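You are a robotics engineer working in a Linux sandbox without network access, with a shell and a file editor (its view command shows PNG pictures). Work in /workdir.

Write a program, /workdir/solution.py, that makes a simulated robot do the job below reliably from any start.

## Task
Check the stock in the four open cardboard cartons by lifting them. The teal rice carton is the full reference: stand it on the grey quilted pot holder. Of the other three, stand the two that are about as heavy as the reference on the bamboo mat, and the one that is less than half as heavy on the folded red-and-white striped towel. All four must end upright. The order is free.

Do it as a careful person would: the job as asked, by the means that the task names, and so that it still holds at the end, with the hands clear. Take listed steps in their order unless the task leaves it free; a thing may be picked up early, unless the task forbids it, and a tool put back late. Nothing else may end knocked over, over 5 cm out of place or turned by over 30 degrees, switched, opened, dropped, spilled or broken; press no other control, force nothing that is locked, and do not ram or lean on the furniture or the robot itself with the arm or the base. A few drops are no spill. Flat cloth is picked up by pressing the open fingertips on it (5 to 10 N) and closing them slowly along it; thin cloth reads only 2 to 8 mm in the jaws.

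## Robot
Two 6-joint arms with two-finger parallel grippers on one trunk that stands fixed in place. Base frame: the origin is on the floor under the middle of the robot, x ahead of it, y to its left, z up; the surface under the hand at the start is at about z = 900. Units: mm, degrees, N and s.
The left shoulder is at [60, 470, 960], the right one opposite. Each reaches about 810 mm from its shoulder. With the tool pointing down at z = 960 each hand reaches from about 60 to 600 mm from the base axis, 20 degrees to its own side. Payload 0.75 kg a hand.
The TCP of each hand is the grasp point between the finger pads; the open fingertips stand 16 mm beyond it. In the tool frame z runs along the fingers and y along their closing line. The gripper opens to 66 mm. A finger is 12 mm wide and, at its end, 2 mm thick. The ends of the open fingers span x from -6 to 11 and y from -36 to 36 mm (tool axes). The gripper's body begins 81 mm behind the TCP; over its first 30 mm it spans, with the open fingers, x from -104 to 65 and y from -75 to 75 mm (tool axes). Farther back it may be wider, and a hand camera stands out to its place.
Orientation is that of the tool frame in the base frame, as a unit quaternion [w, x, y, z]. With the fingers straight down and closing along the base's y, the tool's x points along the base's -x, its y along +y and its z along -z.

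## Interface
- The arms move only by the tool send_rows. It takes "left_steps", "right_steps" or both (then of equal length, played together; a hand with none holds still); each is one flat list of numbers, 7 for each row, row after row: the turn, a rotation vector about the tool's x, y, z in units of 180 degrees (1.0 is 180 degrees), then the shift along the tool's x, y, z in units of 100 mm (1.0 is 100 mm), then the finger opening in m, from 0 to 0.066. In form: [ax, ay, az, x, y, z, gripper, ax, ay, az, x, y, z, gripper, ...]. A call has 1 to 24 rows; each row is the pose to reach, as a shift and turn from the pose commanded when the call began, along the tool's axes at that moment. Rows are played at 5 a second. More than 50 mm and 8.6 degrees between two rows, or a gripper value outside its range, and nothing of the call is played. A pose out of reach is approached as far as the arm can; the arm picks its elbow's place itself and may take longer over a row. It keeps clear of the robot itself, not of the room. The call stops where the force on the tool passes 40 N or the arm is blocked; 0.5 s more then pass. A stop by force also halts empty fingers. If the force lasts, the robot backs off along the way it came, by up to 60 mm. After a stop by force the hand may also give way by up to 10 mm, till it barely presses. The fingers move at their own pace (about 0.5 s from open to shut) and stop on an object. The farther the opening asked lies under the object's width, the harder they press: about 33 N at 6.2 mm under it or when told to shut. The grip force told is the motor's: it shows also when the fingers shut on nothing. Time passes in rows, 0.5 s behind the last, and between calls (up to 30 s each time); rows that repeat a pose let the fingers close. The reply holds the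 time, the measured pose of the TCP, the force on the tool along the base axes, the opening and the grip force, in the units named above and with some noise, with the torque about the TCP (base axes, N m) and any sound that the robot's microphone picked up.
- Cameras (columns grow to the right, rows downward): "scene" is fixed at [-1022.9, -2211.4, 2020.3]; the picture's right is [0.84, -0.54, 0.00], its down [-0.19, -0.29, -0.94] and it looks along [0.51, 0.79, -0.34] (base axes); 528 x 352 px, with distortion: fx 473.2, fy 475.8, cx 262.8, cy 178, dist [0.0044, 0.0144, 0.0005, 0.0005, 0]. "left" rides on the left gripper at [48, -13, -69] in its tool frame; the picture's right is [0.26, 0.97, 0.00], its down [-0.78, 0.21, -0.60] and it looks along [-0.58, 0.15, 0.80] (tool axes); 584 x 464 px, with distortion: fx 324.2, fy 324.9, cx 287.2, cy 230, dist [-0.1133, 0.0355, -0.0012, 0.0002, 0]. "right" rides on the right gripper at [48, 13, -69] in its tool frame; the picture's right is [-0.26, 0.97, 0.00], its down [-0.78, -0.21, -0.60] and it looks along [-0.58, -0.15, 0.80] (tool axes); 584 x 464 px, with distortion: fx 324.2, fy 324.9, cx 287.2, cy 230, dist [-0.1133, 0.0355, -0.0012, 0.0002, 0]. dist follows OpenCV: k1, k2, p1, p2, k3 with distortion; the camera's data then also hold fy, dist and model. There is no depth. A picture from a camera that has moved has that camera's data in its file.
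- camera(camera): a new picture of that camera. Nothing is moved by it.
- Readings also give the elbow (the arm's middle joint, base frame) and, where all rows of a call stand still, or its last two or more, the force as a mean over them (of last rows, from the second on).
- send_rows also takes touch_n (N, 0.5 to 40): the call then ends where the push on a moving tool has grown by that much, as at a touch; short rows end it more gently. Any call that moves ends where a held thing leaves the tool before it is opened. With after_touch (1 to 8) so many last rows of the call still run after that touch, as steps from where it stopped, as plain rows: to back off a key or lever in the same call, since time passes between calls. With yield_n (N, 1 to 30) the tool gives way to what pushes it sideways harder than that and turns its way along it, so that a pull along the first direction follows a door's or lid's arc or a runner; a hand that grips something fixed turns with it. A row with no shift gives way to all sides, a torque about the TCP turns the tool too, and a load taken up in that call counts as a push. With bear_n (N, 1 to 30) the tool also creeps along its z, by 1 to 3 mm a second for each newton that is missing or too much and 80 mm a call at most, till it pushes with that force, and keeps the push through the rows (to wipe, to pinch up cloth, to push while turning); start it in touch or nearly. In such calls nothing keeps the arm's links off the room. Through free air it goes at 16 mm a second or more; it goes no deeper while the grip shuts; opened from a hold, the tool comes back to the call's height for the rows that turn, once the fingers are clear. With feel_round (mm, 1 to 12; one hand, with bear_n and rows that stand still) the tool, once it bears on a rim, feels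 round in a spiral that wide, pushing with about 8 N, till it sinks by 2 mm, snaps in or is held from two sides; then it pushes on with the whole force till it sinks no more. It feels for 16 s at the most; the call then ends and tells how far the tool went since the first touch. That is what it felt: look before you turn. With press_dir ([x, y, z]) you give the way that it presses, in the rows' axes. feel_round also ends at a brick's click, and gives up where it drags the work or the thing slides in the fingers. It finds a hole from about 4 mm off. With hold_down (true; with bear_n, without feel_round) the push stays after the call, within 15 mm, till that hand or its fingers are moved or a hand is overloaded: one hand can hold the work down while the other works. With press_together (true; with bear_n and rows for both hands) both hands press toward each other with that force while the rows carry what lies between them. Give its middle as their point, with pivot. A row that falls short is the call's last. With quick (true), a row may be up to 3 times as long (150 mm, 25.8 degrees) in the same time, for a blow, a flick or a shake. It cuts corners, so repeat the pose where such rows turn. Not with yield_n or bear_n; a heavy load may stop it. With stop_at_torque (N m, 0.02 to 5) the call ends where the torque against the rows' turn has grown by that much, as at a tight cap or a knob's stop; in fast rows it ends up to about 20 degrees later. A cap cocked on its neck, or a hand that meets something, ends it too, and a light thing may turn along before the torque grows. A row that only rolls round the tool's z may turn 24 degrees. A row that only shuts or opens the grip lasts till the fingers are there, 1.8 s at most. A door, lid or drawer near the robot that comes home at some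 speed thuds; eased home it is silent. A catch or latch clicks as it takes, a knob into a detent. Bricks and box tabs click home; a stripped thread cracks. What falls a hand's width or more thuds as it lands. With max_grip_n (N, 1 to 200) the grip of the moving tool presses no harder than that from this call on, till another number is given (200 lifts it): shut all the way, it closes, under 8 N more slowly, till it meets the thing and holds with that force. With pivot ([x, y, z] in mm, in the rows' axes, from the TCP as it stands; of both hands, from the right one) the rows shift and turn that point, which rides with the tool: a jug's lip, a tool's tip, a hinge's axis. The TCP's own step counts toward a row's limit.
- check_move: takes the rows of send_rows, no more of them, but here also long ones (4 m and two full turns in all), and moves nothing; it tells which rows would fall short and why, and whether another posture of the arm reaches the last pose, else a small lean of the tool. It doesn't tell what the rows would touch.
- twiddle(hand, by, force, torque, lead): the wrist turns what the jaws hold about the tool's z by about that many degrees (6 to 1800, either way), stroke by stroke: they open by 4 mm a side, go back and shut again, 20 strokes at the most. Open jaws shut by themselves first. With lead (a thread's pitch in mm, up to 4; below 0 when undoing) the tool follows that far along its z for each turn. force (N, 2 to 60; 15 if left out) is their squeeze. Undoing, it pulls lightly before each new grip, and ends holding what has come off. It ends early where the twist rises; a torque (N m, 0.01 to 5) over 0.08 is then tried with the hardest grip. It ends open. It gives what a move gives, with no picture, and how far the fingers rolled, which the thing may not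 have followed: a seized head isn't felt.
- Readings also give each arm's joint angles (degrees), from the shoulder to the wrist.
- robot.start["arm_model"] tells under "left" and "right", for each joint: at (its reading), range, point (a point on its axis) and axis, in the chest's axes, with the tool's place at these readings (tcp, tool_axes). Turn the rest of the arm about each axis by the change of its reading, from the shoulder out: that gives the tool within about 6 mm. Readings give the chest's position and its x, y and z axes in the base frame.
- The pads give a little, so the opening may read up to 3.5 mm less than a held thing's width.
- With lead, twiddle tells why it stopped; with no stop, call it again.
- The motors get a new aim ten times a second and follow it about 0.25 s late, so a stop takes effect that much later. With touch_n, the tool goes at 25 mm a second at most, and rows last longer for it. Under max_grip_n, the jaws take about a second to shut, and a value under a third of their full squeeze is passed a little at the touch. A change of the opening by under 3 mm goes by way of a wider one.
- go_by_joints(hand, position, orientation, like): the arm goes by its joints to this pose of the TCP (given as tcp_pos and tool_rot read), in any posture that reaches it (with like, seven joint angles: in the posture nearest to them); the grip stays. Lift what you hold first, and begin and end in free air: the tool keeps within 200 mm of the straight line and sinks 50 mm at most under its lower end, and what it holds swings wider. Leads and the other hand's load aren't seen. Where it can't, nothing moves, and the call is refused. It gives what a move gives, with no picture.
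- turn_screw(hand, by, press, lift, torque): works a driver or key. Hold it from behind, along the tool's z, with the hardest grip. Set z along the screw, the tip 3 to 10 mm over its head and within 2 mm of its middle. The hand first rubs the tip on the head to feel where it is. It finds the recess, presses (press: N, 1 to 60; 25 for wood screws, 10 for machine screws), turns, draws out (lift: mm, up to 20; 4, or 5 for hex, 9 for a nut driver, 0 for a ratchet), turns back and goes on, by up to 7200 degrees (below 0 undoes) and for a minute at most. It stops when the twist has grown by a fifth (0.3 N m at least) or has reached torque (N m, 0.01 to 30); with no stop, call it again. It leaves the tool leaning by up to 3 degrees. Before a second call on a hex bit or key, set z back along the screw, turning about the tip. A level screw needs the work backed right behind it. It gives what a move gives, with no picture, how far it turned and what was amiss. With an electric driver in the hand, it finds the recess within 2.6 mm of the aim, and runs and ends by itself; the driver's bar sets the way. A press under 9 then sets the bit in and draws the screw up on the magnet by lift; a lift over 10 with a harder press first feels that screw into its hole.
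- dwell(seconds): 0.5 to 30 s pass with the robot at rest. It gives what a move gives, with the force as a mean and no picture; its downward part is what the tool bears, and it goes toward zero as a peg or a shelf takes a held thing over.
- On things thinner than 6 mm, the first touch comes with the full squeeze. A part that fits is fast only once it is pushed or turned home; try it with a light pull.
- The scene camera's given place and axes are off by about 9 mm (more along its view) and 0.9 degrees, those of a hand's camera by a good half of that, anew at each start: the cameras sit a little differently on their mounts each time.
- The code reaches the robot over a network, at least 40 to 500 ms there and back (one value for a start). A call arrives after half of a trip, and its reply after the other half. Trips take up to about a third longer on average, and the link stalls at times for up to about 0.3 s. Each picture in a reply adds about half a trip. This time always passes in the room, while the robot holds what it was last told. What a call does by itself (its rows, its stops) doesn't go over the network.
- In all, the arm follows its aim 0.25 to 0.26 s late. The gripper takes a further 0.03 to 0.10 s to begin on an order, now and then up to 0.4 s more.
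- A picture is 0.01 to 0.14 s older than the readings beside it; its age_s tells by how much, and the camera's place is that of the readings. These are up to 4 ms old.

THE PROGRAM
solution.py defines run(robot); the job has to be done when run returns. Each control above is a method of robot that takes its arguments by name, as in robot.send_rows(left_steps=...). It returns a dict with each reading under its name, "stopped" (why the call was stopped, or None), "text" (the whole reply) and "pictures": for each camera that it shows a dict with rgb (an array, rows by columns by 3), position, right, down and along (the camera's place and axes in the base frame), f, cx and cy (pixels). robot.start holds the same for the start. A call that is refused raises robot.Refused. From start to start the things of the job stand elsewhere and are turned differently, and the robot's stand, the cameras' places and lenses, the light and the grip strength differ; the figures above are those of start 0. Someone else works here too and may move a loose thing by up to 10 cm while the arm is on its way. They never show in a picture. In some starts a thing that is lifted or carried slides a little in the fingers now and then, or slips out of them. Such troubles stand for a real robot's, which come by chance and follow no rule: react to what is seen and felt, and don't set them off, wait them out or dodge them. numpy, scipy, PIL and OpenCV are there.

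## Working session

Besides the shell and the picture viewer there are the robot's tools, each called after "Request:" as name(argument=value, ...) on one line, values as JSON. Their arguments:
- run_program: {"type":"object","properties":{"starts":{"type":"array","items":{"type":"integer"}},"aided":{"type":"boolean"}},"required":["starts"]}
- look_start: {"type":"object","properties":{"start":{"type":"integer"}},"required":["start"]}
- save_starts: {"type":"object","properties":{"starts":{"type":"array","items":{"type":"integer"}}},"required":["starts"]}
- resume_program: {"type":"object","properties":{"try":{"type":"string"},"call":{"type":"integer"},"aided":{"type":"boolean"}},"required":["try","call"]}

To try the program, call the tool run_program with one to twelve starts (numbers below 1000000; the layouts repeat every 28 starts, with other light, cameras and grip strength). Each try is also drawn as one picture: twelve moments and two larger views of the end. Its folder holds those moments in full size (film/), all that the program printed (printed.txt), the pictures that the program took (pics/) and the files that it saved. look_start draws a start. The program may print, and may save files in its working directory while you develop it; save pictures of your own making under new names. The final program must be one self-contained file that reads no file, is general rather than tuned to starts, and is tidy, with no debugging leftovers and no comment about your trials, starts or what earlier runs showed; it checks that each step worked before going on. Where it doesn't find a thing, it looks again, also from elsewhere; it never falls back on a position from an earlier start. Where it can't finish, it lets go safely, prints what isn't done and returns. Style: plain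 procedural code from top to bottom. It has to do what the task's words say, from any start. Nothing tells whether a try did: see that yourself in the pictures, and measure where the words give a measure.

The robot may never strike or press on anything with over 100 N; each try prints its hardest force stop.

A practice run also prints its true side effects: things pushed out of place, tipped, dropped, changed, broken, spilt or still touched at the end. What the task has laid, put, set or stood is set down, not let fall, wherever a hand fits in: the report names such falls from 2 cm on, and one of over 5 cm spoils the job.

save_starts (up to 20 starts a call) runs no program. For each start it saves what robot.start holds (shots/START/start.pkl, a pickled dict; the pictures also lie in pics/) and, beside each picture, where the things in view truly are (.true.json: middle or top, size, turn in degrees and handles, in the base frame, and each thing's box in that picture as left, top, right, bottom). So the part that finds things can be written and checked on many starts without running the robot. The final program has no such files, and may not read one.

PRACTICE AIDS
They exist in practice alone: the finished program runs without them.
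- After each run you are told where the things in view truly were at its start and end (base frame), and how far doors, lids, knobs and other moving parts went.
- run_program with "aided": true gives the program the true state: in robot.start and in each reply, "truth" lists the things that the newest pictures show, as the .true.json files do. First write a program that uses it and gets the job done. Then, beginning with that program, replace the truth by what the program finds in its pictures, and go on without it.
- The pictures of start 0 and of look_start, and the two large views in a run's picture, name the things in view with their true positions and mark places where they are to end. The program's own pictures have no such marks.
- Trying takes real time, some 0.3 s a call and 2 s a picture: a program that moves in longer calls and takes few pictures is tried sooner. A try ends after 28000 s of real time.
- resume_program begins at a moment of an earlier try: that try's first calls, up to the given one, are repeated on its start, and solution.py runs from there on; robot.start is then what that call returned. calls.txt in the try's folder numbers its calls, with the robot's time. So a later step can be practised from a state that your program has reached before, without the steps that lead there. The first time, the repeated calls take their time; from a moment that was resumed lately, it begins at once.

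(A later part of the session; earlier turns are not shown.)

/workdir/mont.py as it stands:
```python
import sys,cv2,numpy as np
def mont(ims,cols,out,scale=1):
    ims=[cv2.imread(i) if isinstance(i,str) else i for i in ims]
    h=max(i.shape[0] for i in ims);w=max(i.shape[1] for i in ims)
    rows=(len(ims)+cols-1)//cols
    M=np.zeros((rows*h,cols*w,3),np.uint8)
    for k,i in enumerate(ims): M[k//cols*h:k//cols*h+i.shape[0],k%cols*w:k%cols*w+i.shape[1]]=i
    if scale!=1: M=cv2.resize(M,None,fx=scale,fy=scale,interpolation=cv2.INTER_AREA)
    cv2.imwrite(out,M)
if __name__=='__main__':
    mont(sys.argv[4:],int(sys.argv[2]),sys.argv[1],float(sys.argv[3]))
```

View /workdir/v/a.png

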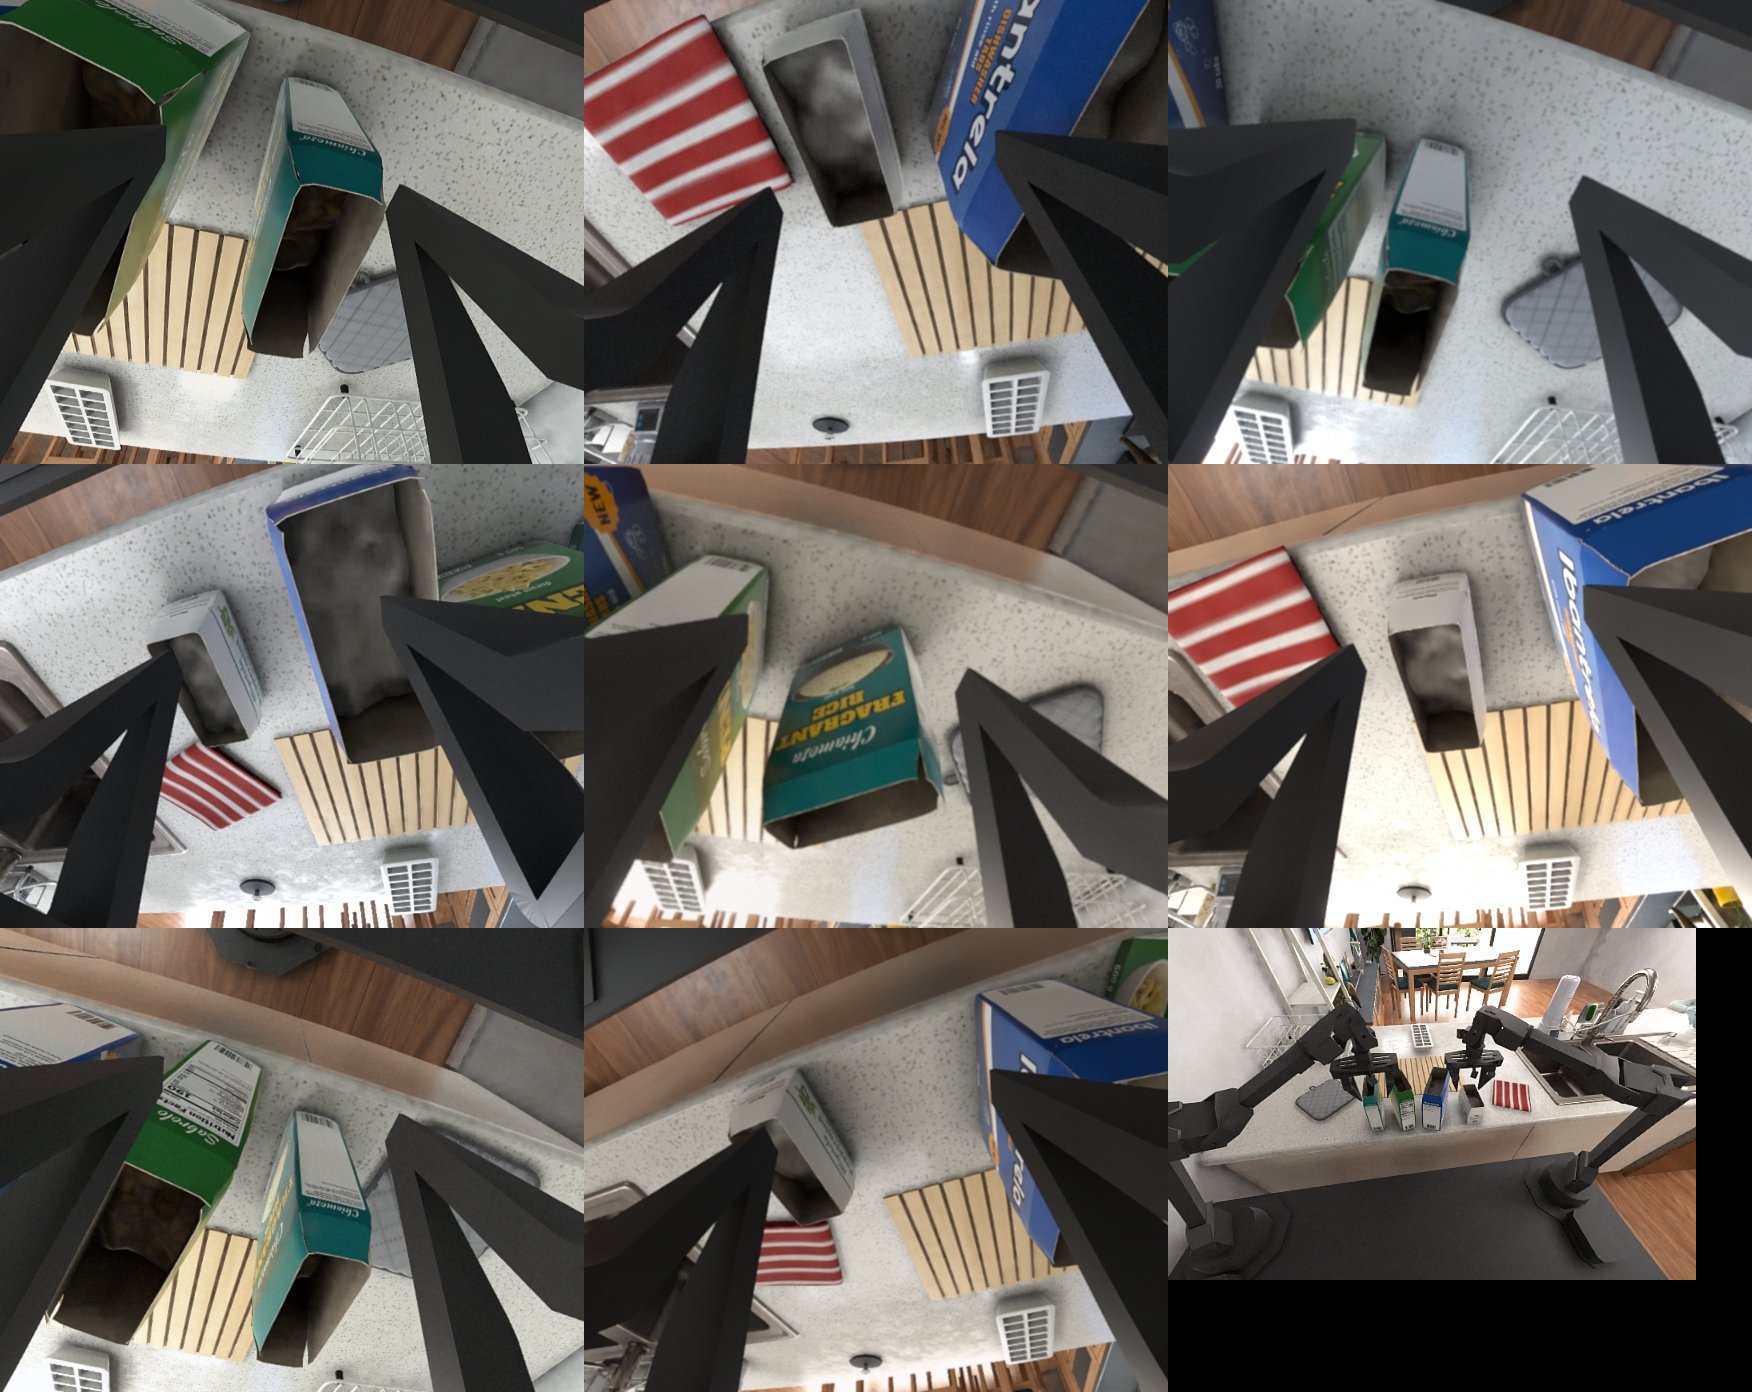

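View /workdir/v/b.png

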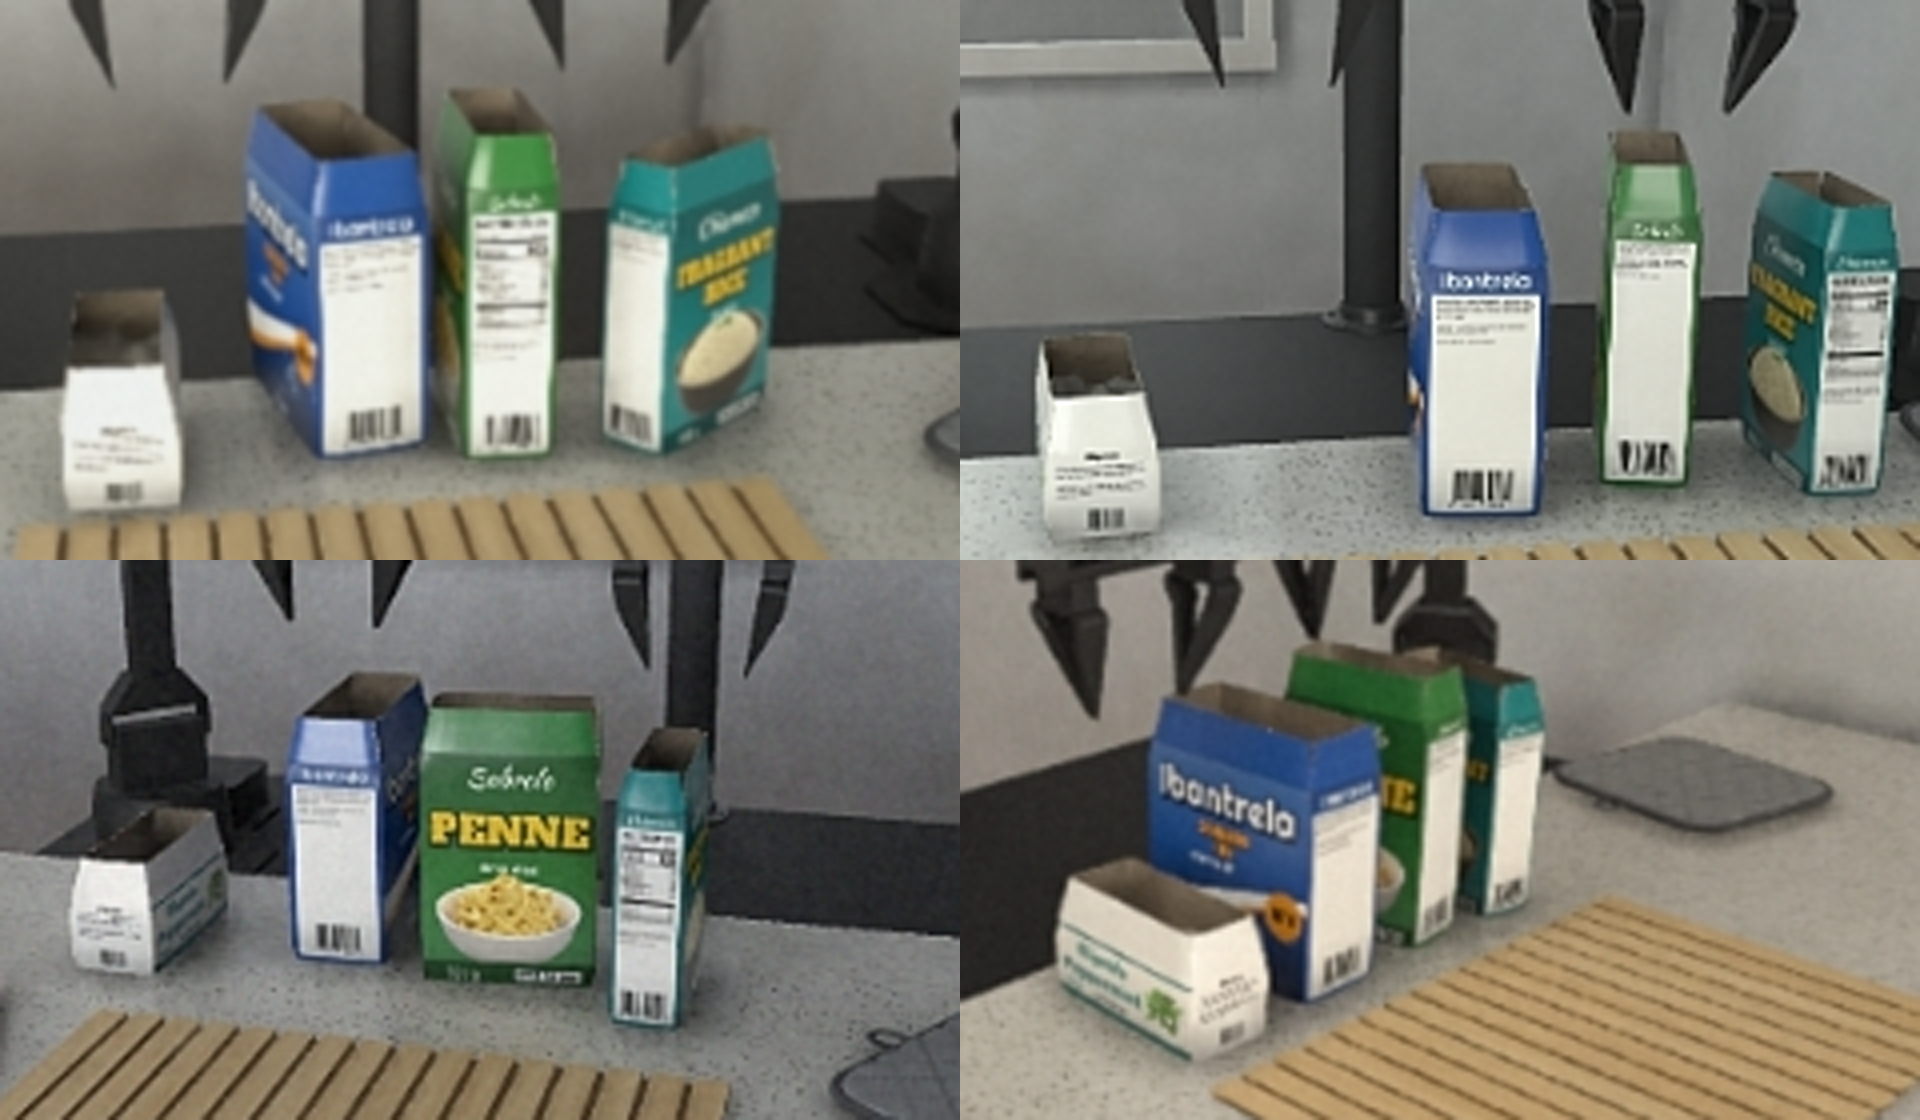

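Request:
look_start(start=3)

```text
clock: 0.0
left_tcp_pos: [286.2, 50.2, 1107.0]
left_tool_rot: [-0.002, 0.001, 1.0, 0.007]
left_contact_force: [-1.8, 2.0, -1.7]
left_wrist_torque: [-0.04, -0.04, -0.01]
left_grip_width: 66.0
left_finger_force: 0.0
left_joint angles: [61.7, 30.6, 0.0, 36.1, -0.1, 114.2, 61.6]
left_elbow: [157.0, 289.9, 1188.0]
right_tcp_pos: [285.3, -210.5, 1136.1]
right_tool_rot: [-0.003, -0.001, 1.0, -0.003]
right_contact_force: [-0.2, -1.2, 0.1]
right_wrist_torque: [0.01, -0.03, 0.01]
right_grip_width: 66.0
right_finger_force: 0.0
right_joint angles: [49.0, -0.8, 0.0, 76.3, 0.1, 105.1, 48.9]
right_elbow: [96.1, -427.9, 1261.0]
chest position: [0.1, 0.1, 960.0]
chest axes: [[1.0, -0.0002, 0.0], [0.0002, 1.0, 0.0], [0.0, 0.0, 1.0]]
pictures: runs/003_start3/pics/000_scene.png, runs/003_start3/pics/000_right.png, runs/003_start3/pics/000_left.png
```

Request:
look_start(start=6)

```text
clock: 0.0
left_tcp_pos: [352.6, 690.0, 1096.3]
left_tool_rot: [-0.015, 0.0, 1.0, -0.011]
left_contact_force: [1.9, 1.4, 0.5]
left_wrist_torque: [-0.03, 0.07, -0.03]
left_grip_width: 66.0
left_finger_force: 0.0
left_joint angles: [-36.9, 3.2, 0.0, 79.2, 0.0, 99.8, -37.0]
left_elbow: [120.9, 516.2, 1255.9]
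right_tcp_pos: [263.4, -121.2, 1108.7]
right_tool_rot: [-0.002, 0.0, 1.0, -0.004]
right_contact_force: [1.4, -0.2, 0.3]
right_wrist_torque: [0.02, -0.03, 0.0]
right_grip_width: 66.0
right_finger_force: 0.0
right_joint angles: [59.8, 10.4, 0.0, 67.3, 0.0, 102.8, 59.8]
right_elbow: [117.0, -372.9, 1243.8]
chest position: [0.1, -0.0, 960.0]
chest axes: [[1.0, 0.0, 0.0], [0.0, 1.0, 0.0], [0.0, 0.0, 1.0]]
pictures: runs/004_start6/pics/000_scene.png, runs/004_start6/pics/000_right.png, runs/004_start6/pics/000_left.png
```

```bash
cd /workdir; python3 mont.py v/a.png 3 1 runs/003_start3/pics/000_{scene,left,right}.png runs/004_start6/pics/000_{scene,left,right}.png; ls runs runs/*
```

```text
runs:
003_start3
004_start6

runs/003_start3:
pics

runs/004_start6:
pics
```

View /workdir/v/a.png

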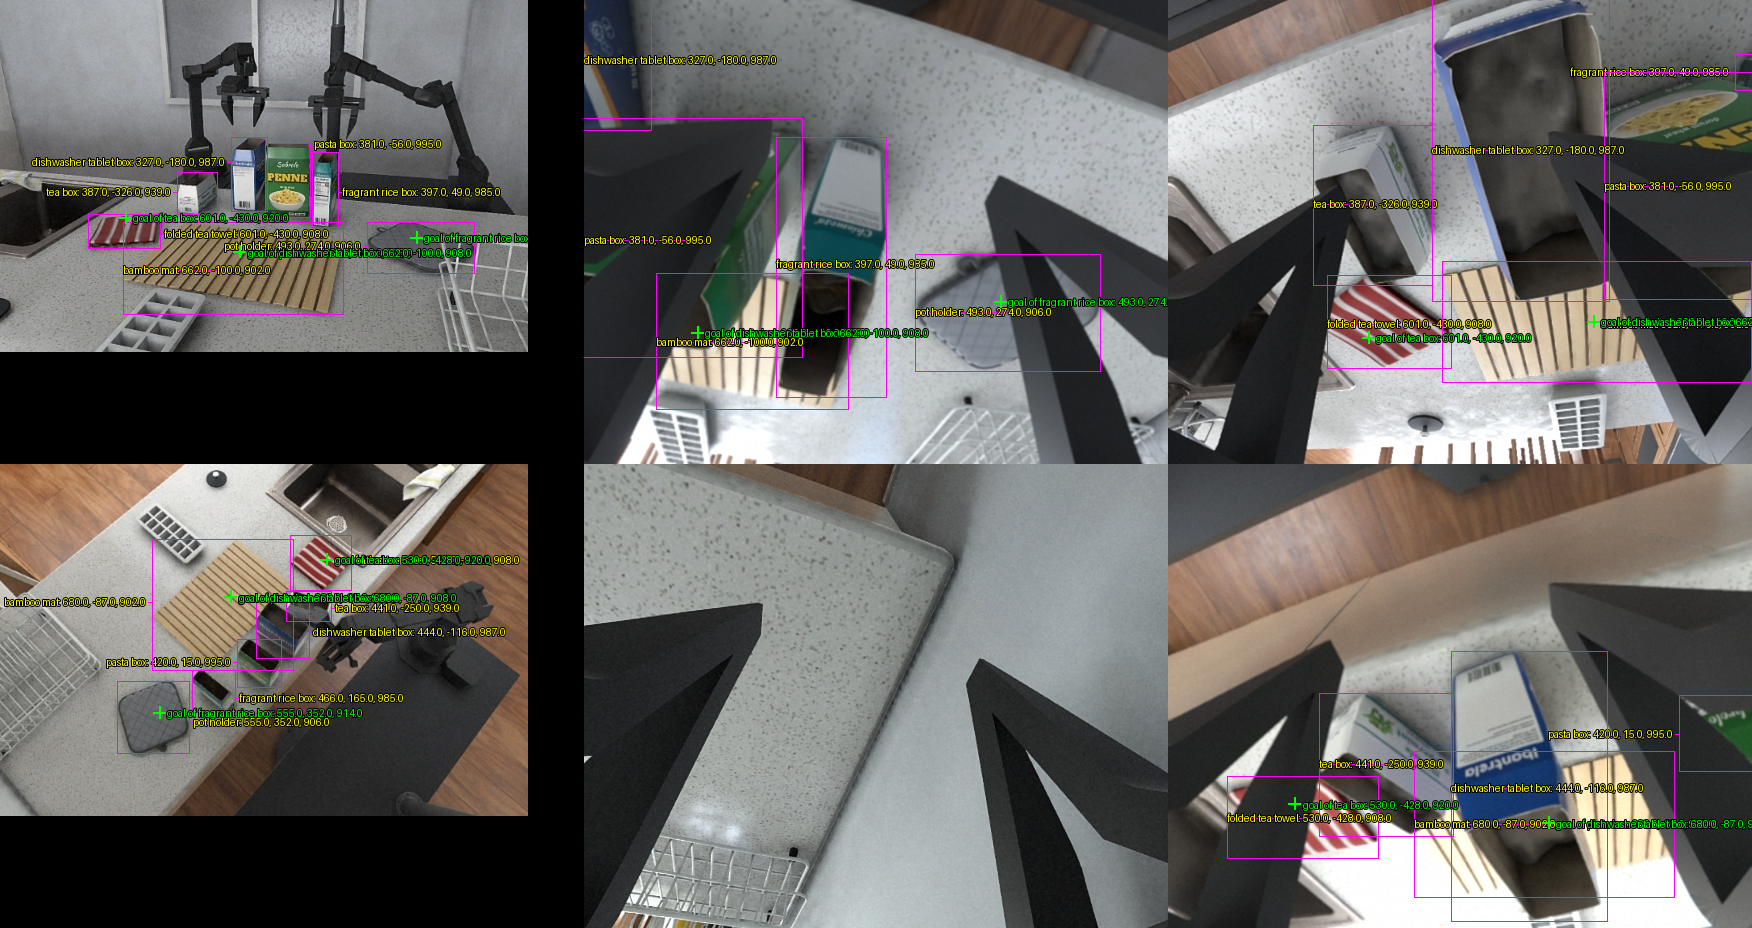

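```bash
cd /workdir; cat > lib0.py <<'E'
import numpy as np, pickle, time, os
from scipy.spatial.transform import Rotation as Rot, Slerp
SIDE={'left':1.0,'right':-1.0}
DOWN=np.diag([-1.0,1.0,-1.0])
cmd={}; grip={'left':66.0,'right':66.0}; LOG=[]
def rz(d): return Rot.from_euler('z',d,degrees=True).as_matrix()
def ry(d): return Rot.from_euler('y',d,degrees=True).as_matrix()
def rx(d): return Rot.from_euler('x',d,degrees=True).as_matrix()
def qmat(q): return Rot.from_quat([q[1],q[2],q[3],q[0]]).as_matrix()
def matq(R):
    q=Rot.from_matrix(R).as_quat(); return [float(q[3]),float(q[0]),float(q[1]),float(q[2])]
def pose(r,h): return np.array(r[h+'_tcp_pos'],float),qmat(r[h+'_tool_rot'])
def tool(yaw,tilt=0,lean=0):
    return rz(yaw)@rx(lean)@ry(-tilt)@DOWN
def log(tag,r):
    e=dict(r); e['tag']=tag; e['cmd']={h:(cmd[h][0].copy(),cmd[h][1].copy()) for h in cmd}; LOG.append(e); return r
def dump(): pickle.dump(LOG,open('log.pkl','wb'))
def init(robot):
    for h in SIDE:
        p,R=pose(robot.start,h); cmd[h]=(p+[0,0,2],DOWN.copy())
    log('start',robot.start)
def jgo(robot,h,p,R,tag='jgo',like=None):
    kw={} if like is None else {'like':like}
    r=robot.go_by_joints(hand=h,position=[float(x) for x in p],orientation=matq(R),**kw)
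    cmd[h]=(np.array(p,float),R.copy()); return log(tag,r)
def rows(robot,h,poses,g=None,tag='rows',**kw):
    if g is not None: grip[h]=g
    r=None
    for i in range(0,len(poses),24):
        p0,R0=cmd[h]; st=[]
        for p,R in poses[i:i+24]:
            st+=list(Rot.from_matrix(R0.T@R).as_rotvec()/np.pi)+list(R0.T@(np.array(p)-p0)/100)+[grip[h]/1000]
        r=robot.send_rows(**{h+'_steps':[float(x) for x in st]},**kw)
        cmd[h]=(np.array(p,float),R.copy()); log(tag,r)
        if r['stopped']:
            print('STOP',tag,r['stopped']); cmd[h]=pose(r,h); break
    return r
def move(robot,h,p,R=None,g=None,step=25,rstep=7,hold=0,tag='move',**kw):
    p0,R0=cmd[h]; p=np.array(p,float); R=R0 if R is None else R
    w=Rot.from_matrix(R0.T@R).as_rotvec()
    n=int(max(1,np.ceil(np.linalg.norm(p-p0)/step),np.ceil(np.degrees(np.linalg.norm(w))/rstep)))
    ps=[(p0+(p-p0)*k/n,R0@Rot.from_rotvec(w*k/n).as_matrix()) for k in range(1,n+1)]
    return rows(robot,h,ps+[ps[-1]]*hold,g,tag,**kw)
def cam(robot,c,tag='cam'): return log(tag,robot.camera(camera=c))
def things(r):
    t=r['truth']; t=t['things'] if isinstance(t,dict) and 'things' in t else t
    return {x['name'][:4].strip():x for x in t}
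def show(tag,r,h):
    p,R=pose(r,h)
    print(tag,'t',r['clock'],'p',p,'err',np.round(p-cmd[h][0],1),np.round(np.degrees(Rot.from_matrix(R@cmd[h][1].T).as_rotvec()),1),'F',r[h+'_contact_force'],'T',r[h+'_wrist_torque'],'g',r[h+'_grip_width'],r[h+'_finger_force'])
E
cat > e1.py <<'E'
def run(robot):
    print(os.getcwd(), os.path.exists('/workdir/lib0.py'), [m for m in dir(robot) if not m.startswith('_')])
    init(robot)
    print(str(robot.start['truth'])[:600])
    t=time.time()
    r=move(robot,'left',cmd['left'][0]+[0,40,60],hold=3)
    print(time.time()-t, r.keys(), r['pictures'].keys()); print(r['text'])
    r=move(robot,'right',cmd['right'][0]+[0,-40,60])
    r=robot.dwell(seconds=1); print(r['text'])
    for h in SIDE:
        s=SIDE[h]
        for p,yaw,tilt in [([250,s*300,1250],-s*30,0),([300,s*200,1220],-s*30,0),([250,s*380,1250],0,0),([330,s*170,1200],-s*90,10),([300,s*300,1230],-s*60,-15)]:
            try:
                t=time.time()
                r=jgo(robot,h,p,tool(yaw,tilt)); show('jgo',r,h); print(r[h+'_joint angles'],time.time()-t)
                r=cam(robot,h); print(time.time()-t)
            except robot.Refused as e: print('refused',e)
        r=jgo(robot,h,[250,s*400,1250],tool(0,0))
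    print(r['text']); print(cam(robot,'scene')['text'])
    print(robot.check_move(left_steps=[0,0,0,-5,0,0,0.06])['text'])
    dump()
E
cat lib0.py e1.py > solution.py
```

```text
(no output)
```

Request:
run_program(starts=[1], aided=true)

```text
start 1: the program crashed; ended at 9 s after 11 calls; force stops 0; side effects: none; picture: runs/005_start1/film.png
truly, at the start (base frame, mm): fragrant rice box middle [330.0, 130.0, 985.0], turned 0.0 degrees; pot holder middle [532.0, 307.0, 906.0], turned 131.0 degrees; tea box middle [330.0, -230.0, 939.0], turned 0.0 degrees; folded tea towel middle [313.0, -383.0, 908.0], turned -176.0 degrees; pasta box middle [303.0, 37.0, 995.0], turned -14.0 degrees; bamboo mat middle [580.0, -50.0, 902.0], turned -90.0 degrees; dishwasher tablet box middle [313.0, -105.0, 987.0], turned 152.0 degrees
truly, at the end (base frame, mm): fragrant rice box middle [330.0, 130.0, 985.0], turned 0.0 degrees; pot holder middle [532.0, 307.0, 906.0], turned 131.0 degrees; tea box middle [330.0, -230.0, 939.0], turned 0.0 degrees; folded tea towel middle [313.0, -383.0, 908.0], turned -176.0 degrees; pasta box middle [303.0, 37.0, 995.0], turned -14.0 degrees; bamboo mat middle [580.0, -50.0, 902.0], turned -90.0 degrees; dishwasher tablet box middle [313.0, -105.0, 987.0], turned 152.0 degrees
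ol_rot: [-0.003, 0.0, 1.0, -0.005]
right_contact_force: [1.7, 1.3, 3.3]
right_mean force: [1.96, 2.26, 3.38]
right_wrist_torque: [-0.08, 0.23, 0.05]
right_grip_width: 66.0
right_finger_force: 0.2
right_joint angles: [49.4, 2.7, 0.0, 77.4, 0.0, 100.6, 49.4]
right_elbow: [107.9, -414.1, 1257.1]
left joints allow a turn about the tool's z of: [230.0, -110.0]
chest position: [-0.0, -0.0, 960.0]
chest axes: [[1.0, 0.0, 0.0], [0.0, 1.0, 0.0], [0.0, 0.0, 1.0]]
clock: 4.8
left_tcp_pos: [274.6, 140.5, 1158.1]
left_tool_rot: [-0.009, -0.001, 1.0, 0.016]
left_contact_force: [3.4, -7.4, -1.0]
left_mean force: [3.37, -7.02, -1.42]
left_wrist_torque: [-0.13, -0.18, 0.07]
left_grip_width: 66.0
left_finger_force: 0.1
left_joint angles: [57.0, 12.8, 0.0, 54.0, -0.1, 115.3, 57.0]
left_elbow: [128.0, 365.9, 1238.9]
right_tcp_pos: [300.9, -226.8, 1160.7]
right_tool_rot: [-0.011, 0.0, 1.0, -0.012]
right_contact_force: [-0.7, 1.5, -9.0]
right_mean force: [-0.72, 0.55, -8.96]
right_wrist_torque: [0.29, -0.19, -0.01]
right_grip_width: 66.0
right_finger_force: 0.0
right_joint angles: [45.3, 1.4, 0.0, 68.8, 0.0, 111.8, 45.2]
right_elbow: [106.8, -423.2, 1258.0]
chest position: [-0.0, -0.0, 960.0]
chest axes: [[1.0, 0.0, 0.0], [0.0, 1.0, 0.0], [0.0, 0.0, 1.0]]
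refused it found no way there; nothing moved
jgo t 6.4 p [ 302.9  194.7 1207.7] err [  2.9  -5.3 -12.3] [1.3 1.  0.2] F [-2.1, 0.5, -6.0] T [-0.16, -0.21, 0.08] g 66.0 0.0
[48.6, 12.7, 0.0, 43.3, -0.1, 125.7, 18.7] 0.724992036819458
1.5921134948730469
refused it found no way there; nothing moved
jgo t 8.5 p [ 329.7  169.2 1198.3] err [-0.3 -0.8 -1.7] [0.4 0.2 0.1] F [-0.2, -0.7, 5.8] T [0.3, 0.11, 0.07] g 66.0 0.0
[44.7, 12.7, 0.0, 46.1, 7.6, 114.5, -41.7] 0.9332606792449951
2.0936801433563232
refused it found no way there; nothing moved
Traceback (most recent call last):
  File "solution.py", line 68, in run
    r=jgo(robot,h,[250,s*400,1250],tool(0,0))
  File "solution.py", line 24, in jgo
    r=robot.go_by_joints(hand=h,position=[float(x) for x in p],orientation=matq(R),**kw)
Refused: it found no way there; nothing moved
```

```bash
cd /workdir; ls -R runs/005_start1 | head -40; head -c 2500 runs/005_start1/printed.txt; cat runs/005_start1/calls.txt; python3 mont.py v/a.png 3 1 runs/005_start1/pics/0*[1-9]_left.png runs/005_start1/film/$(ls runs/005_start1/film | tail -1)
```

```text
runs/005_start1:
calls.txt
film
film.png
pics
printed.txt
solution.py

runs/005_start1/film:
00_0s.png
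01_0s.png
02_0s.png
03_6s.png
04_6s.png
05_6s.png
06_6s.png
07_6s.png
08_6s.png
09_9s.png
10_9s.png
11_9s.png

runs/005_start1/pics:
000_left.json
000_left.png
000_right.json
000_right.png
000_scene.json
000_scene.png
007_left.json
007_left.png
010_left.json
010_left.png
/workdir/runs/005_start1 True ['Refused', 'start']
[{'name': 'fragrant rice box', 'centre': [330.0, 130.0, 985.0], 'size': [115.0, 48.0, 170.0], 'yaw': 0.0, 'tilt': 0, 'foot_top_z': [900.0, 1070.0]}, {'name': 'pot holder', 'centre': [532.0, 307.0, 906.0], 'size': [182.0, 201.0, 12.0], 'yaw': 131.0, 'tilt': 0, 'foot_top_z': [900.0, 912.0]}, {'name': 'tea box', 'centre': [330.0, -230.0, 939.0], 'size': [140.0, 66.0, 78.0], 'yaw': 0.0, 'tilt': 0, 'foot_top_z': [900.0, 978.0]}, {'name': 'folded tea towel', 'centre': [313.0, -383.0, 908.0], 'size': [158.0, 164.0, 17.0], 'yaw': -176.0, 'tilt': 0, 'foot_top_z': [899.0, 917.0]}, {'name': 'pasta box', 
1.0724120140075684 dict_keys(['stopped', 'text', 'clock', 'left_tcp_pos', 'left_tool_rot', 'left_contact_force', 'left_mean force', 'left_wrist_torque', 'left_grip_width', 'left_finger_force', 'left_joint angles', 'left_elbow', 'right_tcp_pos', 'right_tool_rot', 'right_contact_force', 'right_mean force', 'right_wrist_torque', 'right_grip_width', 'right_finger_force', 'right_joint angles', 'right_elbow', "left joints allow a turn about the tool's z of", 'chest position', 'chest axes', 'truth', 'pictures']) dict_keys([])
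clock: 1.8
left_tcp_pos: [274.3, 140.2, 1157.0]
left_tool_rot: [-0.009, 0.0, 1.0, 0.017]
left_contact_force: [-0.7, -1.0, -7.9]
left_mean force: [-0.08, -1.73, -7.3]
left_wrist_torque: [-0.34, -0.13, 0.02]
left_grip_width: 66.0
left_finger_force: 0.0
left_joint angles: [57.1, 12.9, 0.0, 54.1, -0.1, 115.2, 57.0]
left_elbow: [127.8, 364.9, 1238.9]
right_tcp_pos: [298.8, -191.6, 1108.2]
right_tool_rot: [-0.003, 0.0, 1.0, -0.005]
right_contact_force: [1.7, 1.3, 3.3]
right_mean force: [1.96, 2.26, 3.38]
right_wrist_torque: [-0.08, 0.23, 0.05]
right_grip_width: 66.0
right_finger_force: 0.2
right_joint angles: [49.4, 2.7, 0.0, 77.4, 0.0, 100.6, 49.4]
right_elbow: [107.9, -414.1, 1257.1]
left joints allow a turn about the tool's z of: [230.0, -110.0]
chest position: [-0.0, -0.0, 960.0]
chest axes: [[1.0, 0.0, 0.0], [0.0, 1.0, 0.0], [0.0, 0.0, 1.0]]
clock: 4.8
left_tcp_pos: [274.6, 140.5, 1158.1]
left_tool_rot: [-0.009, -0.001, 1.0, 0.016]
left_contact_force: [3.4, -7.4, -1.0]
left_mean force: [3.37, -7.02, -1.42]
left_wrist_torque: [-0.13, -0.18, 0.07]
left_grip_width: 66.0
left_finger_force: 0.1
left_joint angles: [57.0, 12.8, 0.0, 54.0, -0.1, 115.3, 57.0]
left_elbow: [128.0, 365.9, 1238.9]
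right_tcp_pos: [300.9, -226.8, 1160.7]
right_tool_rot: [-0.011, 0.0, 1.0, -0.012]
right_contact_force: [-0.7, 1.5, -9.0]1 1.8 s send_rows
2 3.1 s send_rows
3 4.8 s dwell
4 6.4 s go_by_joints
5 6.6 s camera
6 8.5 s go_by_joints
7 8.7 s camera
```

View /workdir/v/a.png

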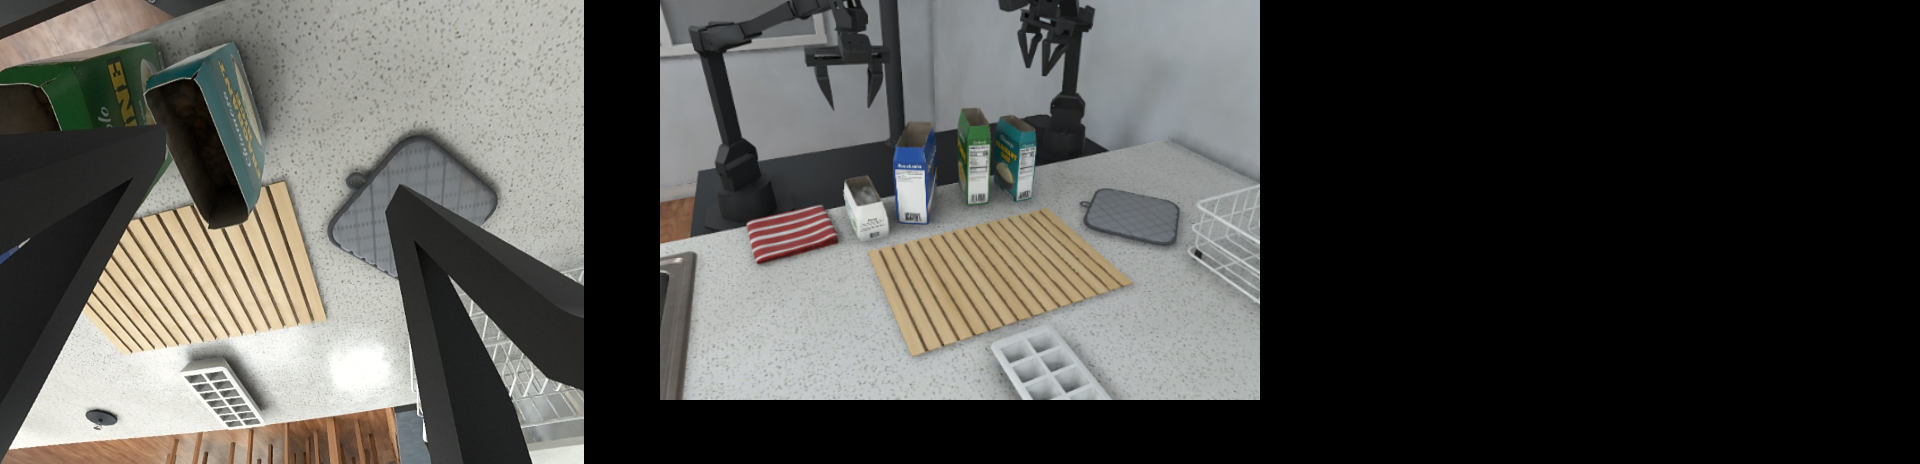

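```bash
cd /workdir; cat >> lib0.py <<'E'
L1,L2,L3,OFF=305.9,300.0,199.7,11.23
CT=ry(-90)@DOWN
def shoulder(h): return np.array([60,470*SIDE[h],960.0])
def ik(h,p,R):
    m=-SIDE[h]; w=np.array(p)-L3*R[:,2]-shoulder(h)
    az=np.degrees(np.arctan2(w[1],w[0])); r=np.hypot(w[0],w[1]); d=np.linalg.norm(w)
    if d>L1+L2-0.01: return None
    el=np.arctan2(w[2],r)
    a=el+np.arccos((L1*L1+d*d-L2*L2)/(2*L1*d)); e=el-np.arccos((L2*L2+d*d-L1*L1)/(2*L2*d))
    q1=90-np.degrees(a)-OFF; q3=90-q1-np.degrees(e)
    M=(rz(az)@ry(-np.degrees(e))).T@R@CT.T
    q5=np.degrees(np.arccos(np.clip(M[0,0],-1,1))); q4=np.degrees(np.arctan2(M[1,0],-M[2,0])); q6=np.degrees(np.arctan2(M[0,1],M[0,2]))
    return np.array([m*az,q1,0,q3,m*q4,q5,m*q6])
def fk(h,q,jac=False):
    m=-SIDE[h]; S=shoulder(h); A=rz(m*q[0]); E=S+A@ry(q[1]+OFF)@[0,0,L1]; F=A@ry(q[1]+q[3]-90); W=E+F[:,0]*L2
    G=F@rx(m*q[4]); R=G@ry(q[5])@rx(m*q[6])@CT; p=W+L3*R[:,2]
    if not jac: return p,R
    ax=[m*A[:,2],A[:,1],A[:,1],m*F[:,0],G[:,1],m*R[:,2]]; pt=[S,S,E,W,W,W]
    return np.array([np.r_[np.cross(a,p-c)/1000,a] for a,c in zip(ax,pt)]).T
def tau(r,h):
    F=r.get(h+'_mean force') or r[h+'_contact_force']
    return fk(h,r[h+'_joint angles'],True).T@np.r_[F,r[h+'_wrist_torque']]
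def show2(tag,r,h):
    p,R=pose(r,h); q=ik(h,*cmd[h]); qq=np.array(r[h+'_joint angles'])
    f=lambda v,n=1:' '.join(f'{x:{4+n}.{n}f}' for x in v)
    print(f"{tag:8s} t{r['clock']:6.1f} z{p[2]:7.1f} e",f(p-cmd[h][0]),'| dq',f(np.delete(qq-q,2)) if q is not None else None,'| F',f(r.get(h+'_mean force') or r[h+'_contact_force']),'| tau',f(tau(r,h),2),'| g',r[h+'_grip_width'],r[h+'_finger_force'])
E
cat > e2.py <<'E'
def cyc(robot,h,p,tag,n=2,amp=25):
    for k in range(n):
        for sg in (1,-1):
            R=cmd[h][1]; p=np.array(p,float)
            ps=[(p+[0,0,-sg*amp*x],R) for x in (0.5,1,1,1,.8,.6,.4,.2,0,0,0,0)]
            r=rows(robot,h,ps,tag=tag); show2(tag+('up' if sg>0 else 'dn'),r,h)
            r=log('dwell',robot.dwell(seconds=1)); show2('  dwell',r,h)
def run(robot):
    init(robot); T=things(robot.start); h='left'
    for hh in SIDE: print(ik(hh,*pose(robot.start,hh)).round(1),robot.start[hh+'_joint angles'])
    jgo(robot,'right',[300,-400,1160],tool(0,10))
    c=np.array(T['frag']['centre']); R=tool(T['frag']['yaw'],20)
    r=jgo(robot,h,[c[0],c[1],1150],R); show2('above',r,h)
    cyc(robot,h,[c[0],c[1],1130],'free')
    r=move(robot,h,[c[0],c[1],1100],hold=2); show2('pre',r,h); cam(robot,h); cam(robot,'scene')
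    for z in (1075,1060,1040):
        r=move(robot,h,[c[0],c[1],z],g=66,step=8,hold=2); show2('down',r,h)
        r=move(robot,h,[c[0],c[1],z],g=0,hold=6,max_grip_n=8); show2('shut',r,h); print(things(cam(robot,h))['frag'])
        r=move(robot,h,[c[0],c[1],z],g=0,hold=3,max_grip_n=30); show2('shut',r,h)
        if z>1040: r=move(robot,h,[c[0],c[1],z],g=66,hold=3)
    cam(robot,'scene')
    r=move(robot,h,[c[0],c[1],1130],step=10,hold=2); show2('lift',r,h);  print(things(cam(robot,h))['frag']); cam(robot,'scene')
    cyc(robot,h,[c[0],c[1],1130],'load')
    for z in (1070,1060,1050,1040,1030,1020):
        r=move(robot,h,[c[0],c[1],z],step=8,hold=2); show2('lower',r,h)
    r=move(robot,h,[c[0],c[1],1030],g=66,hold=3); r=move(robot,h,[c[0],c[1],1150])
    dump()
E
cat lib0.py e2.py > solution.py
```

```text
(no output)
```

Request:
run_program(starts=[1], aided=true)

```text
start 1: the program ran to its end; ended at 85 s after 47 calls; force stops 0; side effects: none; picture: runs/006_start1/film.png
truly, at the start (base frame, mm): fragrant rice box middle [330.0, 130.0, 985.0], turned 0.0 degrees; pot holder middle [532.0, 307.0, 906.0], turned 131.0 degrees; tea box middle [330.0, -230.0, 939.0], turned 0.0 degrees; folded tea towel middle [313.0, -383.0, 908.0], turned -176.0 degrees; pasta box middle [303.0, 37.0, 995.0], turned -14.0 degrees; bamboo mat middle [580.0, -50.0, 902.0], turned -90.0 degrees; dishwasher tablet box middle [313.0, -105.0, 987.0], turned 152.0 degrees
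truly, at the end (base frame, mm): fragrant rice box middle [327.0, 131.0, 985.0], turned 0.0 degrees; pot holder middle [532.0, 307.0, 906.0], turned 131.0 degrees; tea box middle [330.0, -230.0, 939.0], turned 0.0 degrees; folded tea towel middle [313.0, -383.0, 908.0], turned -176.0 degrees; pasta box middle [303.0, 37.0, 995.0], turned -14.0 degrees; bamboo mat middle [580.0, -50.0, 902.0], turned -90.0 degrees; dishwasher tablet box middle [313.0, -105.0, 987.0], turned 152.0 degrees
28.0, 131.0, 1076.0], 'size': [115.0, 48.0, 170.0], 'yaw': 0.0, 'tilt': 0, 'foot_top_z': [991.0, 1161.0]}
loadup   t  55.5 z 1119.6 e  -0.5  -0.6 -10.4 | dq  -0.0   0.8   0.6   0.3   0.2   0.2 | F  -7.5  13.8 -14.6 | tau  -1.15   3.50   6.42   0.42   3.28   0.04 | g 47.3 22.1
  dwell  t  57.2 z 1119.7 e  -0.5  -0.8 -10.3 | dq  -0.0   0.8   0.6   0.3   0.2   0.2 | F  -5.0   9.8 -11.2 | tau  -0.93   2.80   4.72   0.28   2.23   0.06 | g 47.3 22.7
loaddn   t  60.3 z 1111.6 e   1.4  -3.6 -18.4 | dq  -0.0   2.0   0.4   0.3   0.4  -0.1 | F   6.9 -12.9   3.0 | tau   1.09   1.20  -2.60   0.05  -2.70  -0.07 | g 47.3 22.2
  dwell  t  62.0 z 1111.5 e   1.3  -3.5 -18.5 | dq  -0.0   2.0   0.4   0.3   0.3  -0.1 | F   6.5 -11.1   1.5 | tau   0.70   1.52  -1.95  -0.02  -2.35   0.00 | g 47.3 22.2
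loadup   t  65.1 z 1109.4 e   1.0  -3.2 -20.6 | dq  -0.0   1.9   0.9   0.3  -0.0   0.2 | F  -3.5   5.3 -14.3 | tau  -0.16   4.88   5.05   0.71   1.25   0.02 | g 47.3 22.4
  dwell  t  66.8 z 1110.0 e   1.2  -3.4 -20.0 | dq  -0.0   1.9   0.8   0.3   0.1   0.1 | F  -2.7   4.3 -13.3 | tau  -0.22   4.67   4.62   0.63   1.05   0.07 | g 47.3 22.6
loaddn   t  69.8 z 1110.9 e   2.0  -4.6 -19.1 | dq  -0.0   2.3   0.1   0.3   0.4  -0.2 | F   7.5 -13.6   3.6 | tau   0.98   1.17  -2.81  -0.03  -2.76  -0.02 | g 47.3 22.7
  dwell  t  71.5 z 1110.8 e   1.9  -4.5 -19.2 | dq  -0.0   2.3   0.2   0.3   0.4  -0.2 | F   7.5 -13.6   3.2 | tau   1.05   1.23  -2.79  -0.01  -2.86  -0.06 | g 47.3 23.1
lower    t  74.2 z 1045.0 e   0.9  -4.0 -25.0 | dq  -0.0   3.2  -0.0   0.5   0.5  -0.2 | F  10.8 -18.6  -0.2 | tau   1.24   2.33  -3.82   0.11  -3.85  -0.04 | g 47.3 23.0
lower    t  75.7 z 1036.6 e   0.3  -2.8 -23.4 | dq  -0.0   3.0  -0.0   0.6   0.6  -0.1 | F  10.6 -17.5  -0.2 | tau   0.98   1.98  -3.87   0.03  -3.71   0.03 | g 47.3 22.8
lower    t  77.2 z 1030.2 e  -0.1  -2.3 -19.8 | dq  -0.0   2.6  -0.2   0.6   0.6  -0.3 | F   8.7 -17.1   1.8 | tau   1.55   0.93  -4.34   0.15  -3.47  -0.01 | g 47.3 22.2
lower    t  78.7 z 1029.0 e  -1.1  -0.9 -11.0 | dq  -0.0   1.4  -0.0   0.5   0.5  -0.1 | F   5.5 -12.4   7.7 | tau   1.34  -2.04  -5.13  -0.18  -2.54   0.01 | g 47.3 21.9
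lower    t  80.2 z 1028.2 e  -1.5   0.2  -1.8 | dq  -0.0   0.4  -0.4   0.4   0.9  -0.4 | F   1.8  -7.1  14.3 | tau   1.11  -4.89  -5.52  -0.33  -1.05  -0.02 | g 47.3 22.6
lower    t  81.7 z 1027.8 e  -1.4   0.3   7.8 | dq   0.1  -0.5  -0.8   0.2   1.0  -0.6 | F  -0.6  -5.2  21.1 | tau   1.42  -7.93  -7.13  -0.60  -0.70  -0.06 | g 47.3 22.4
```

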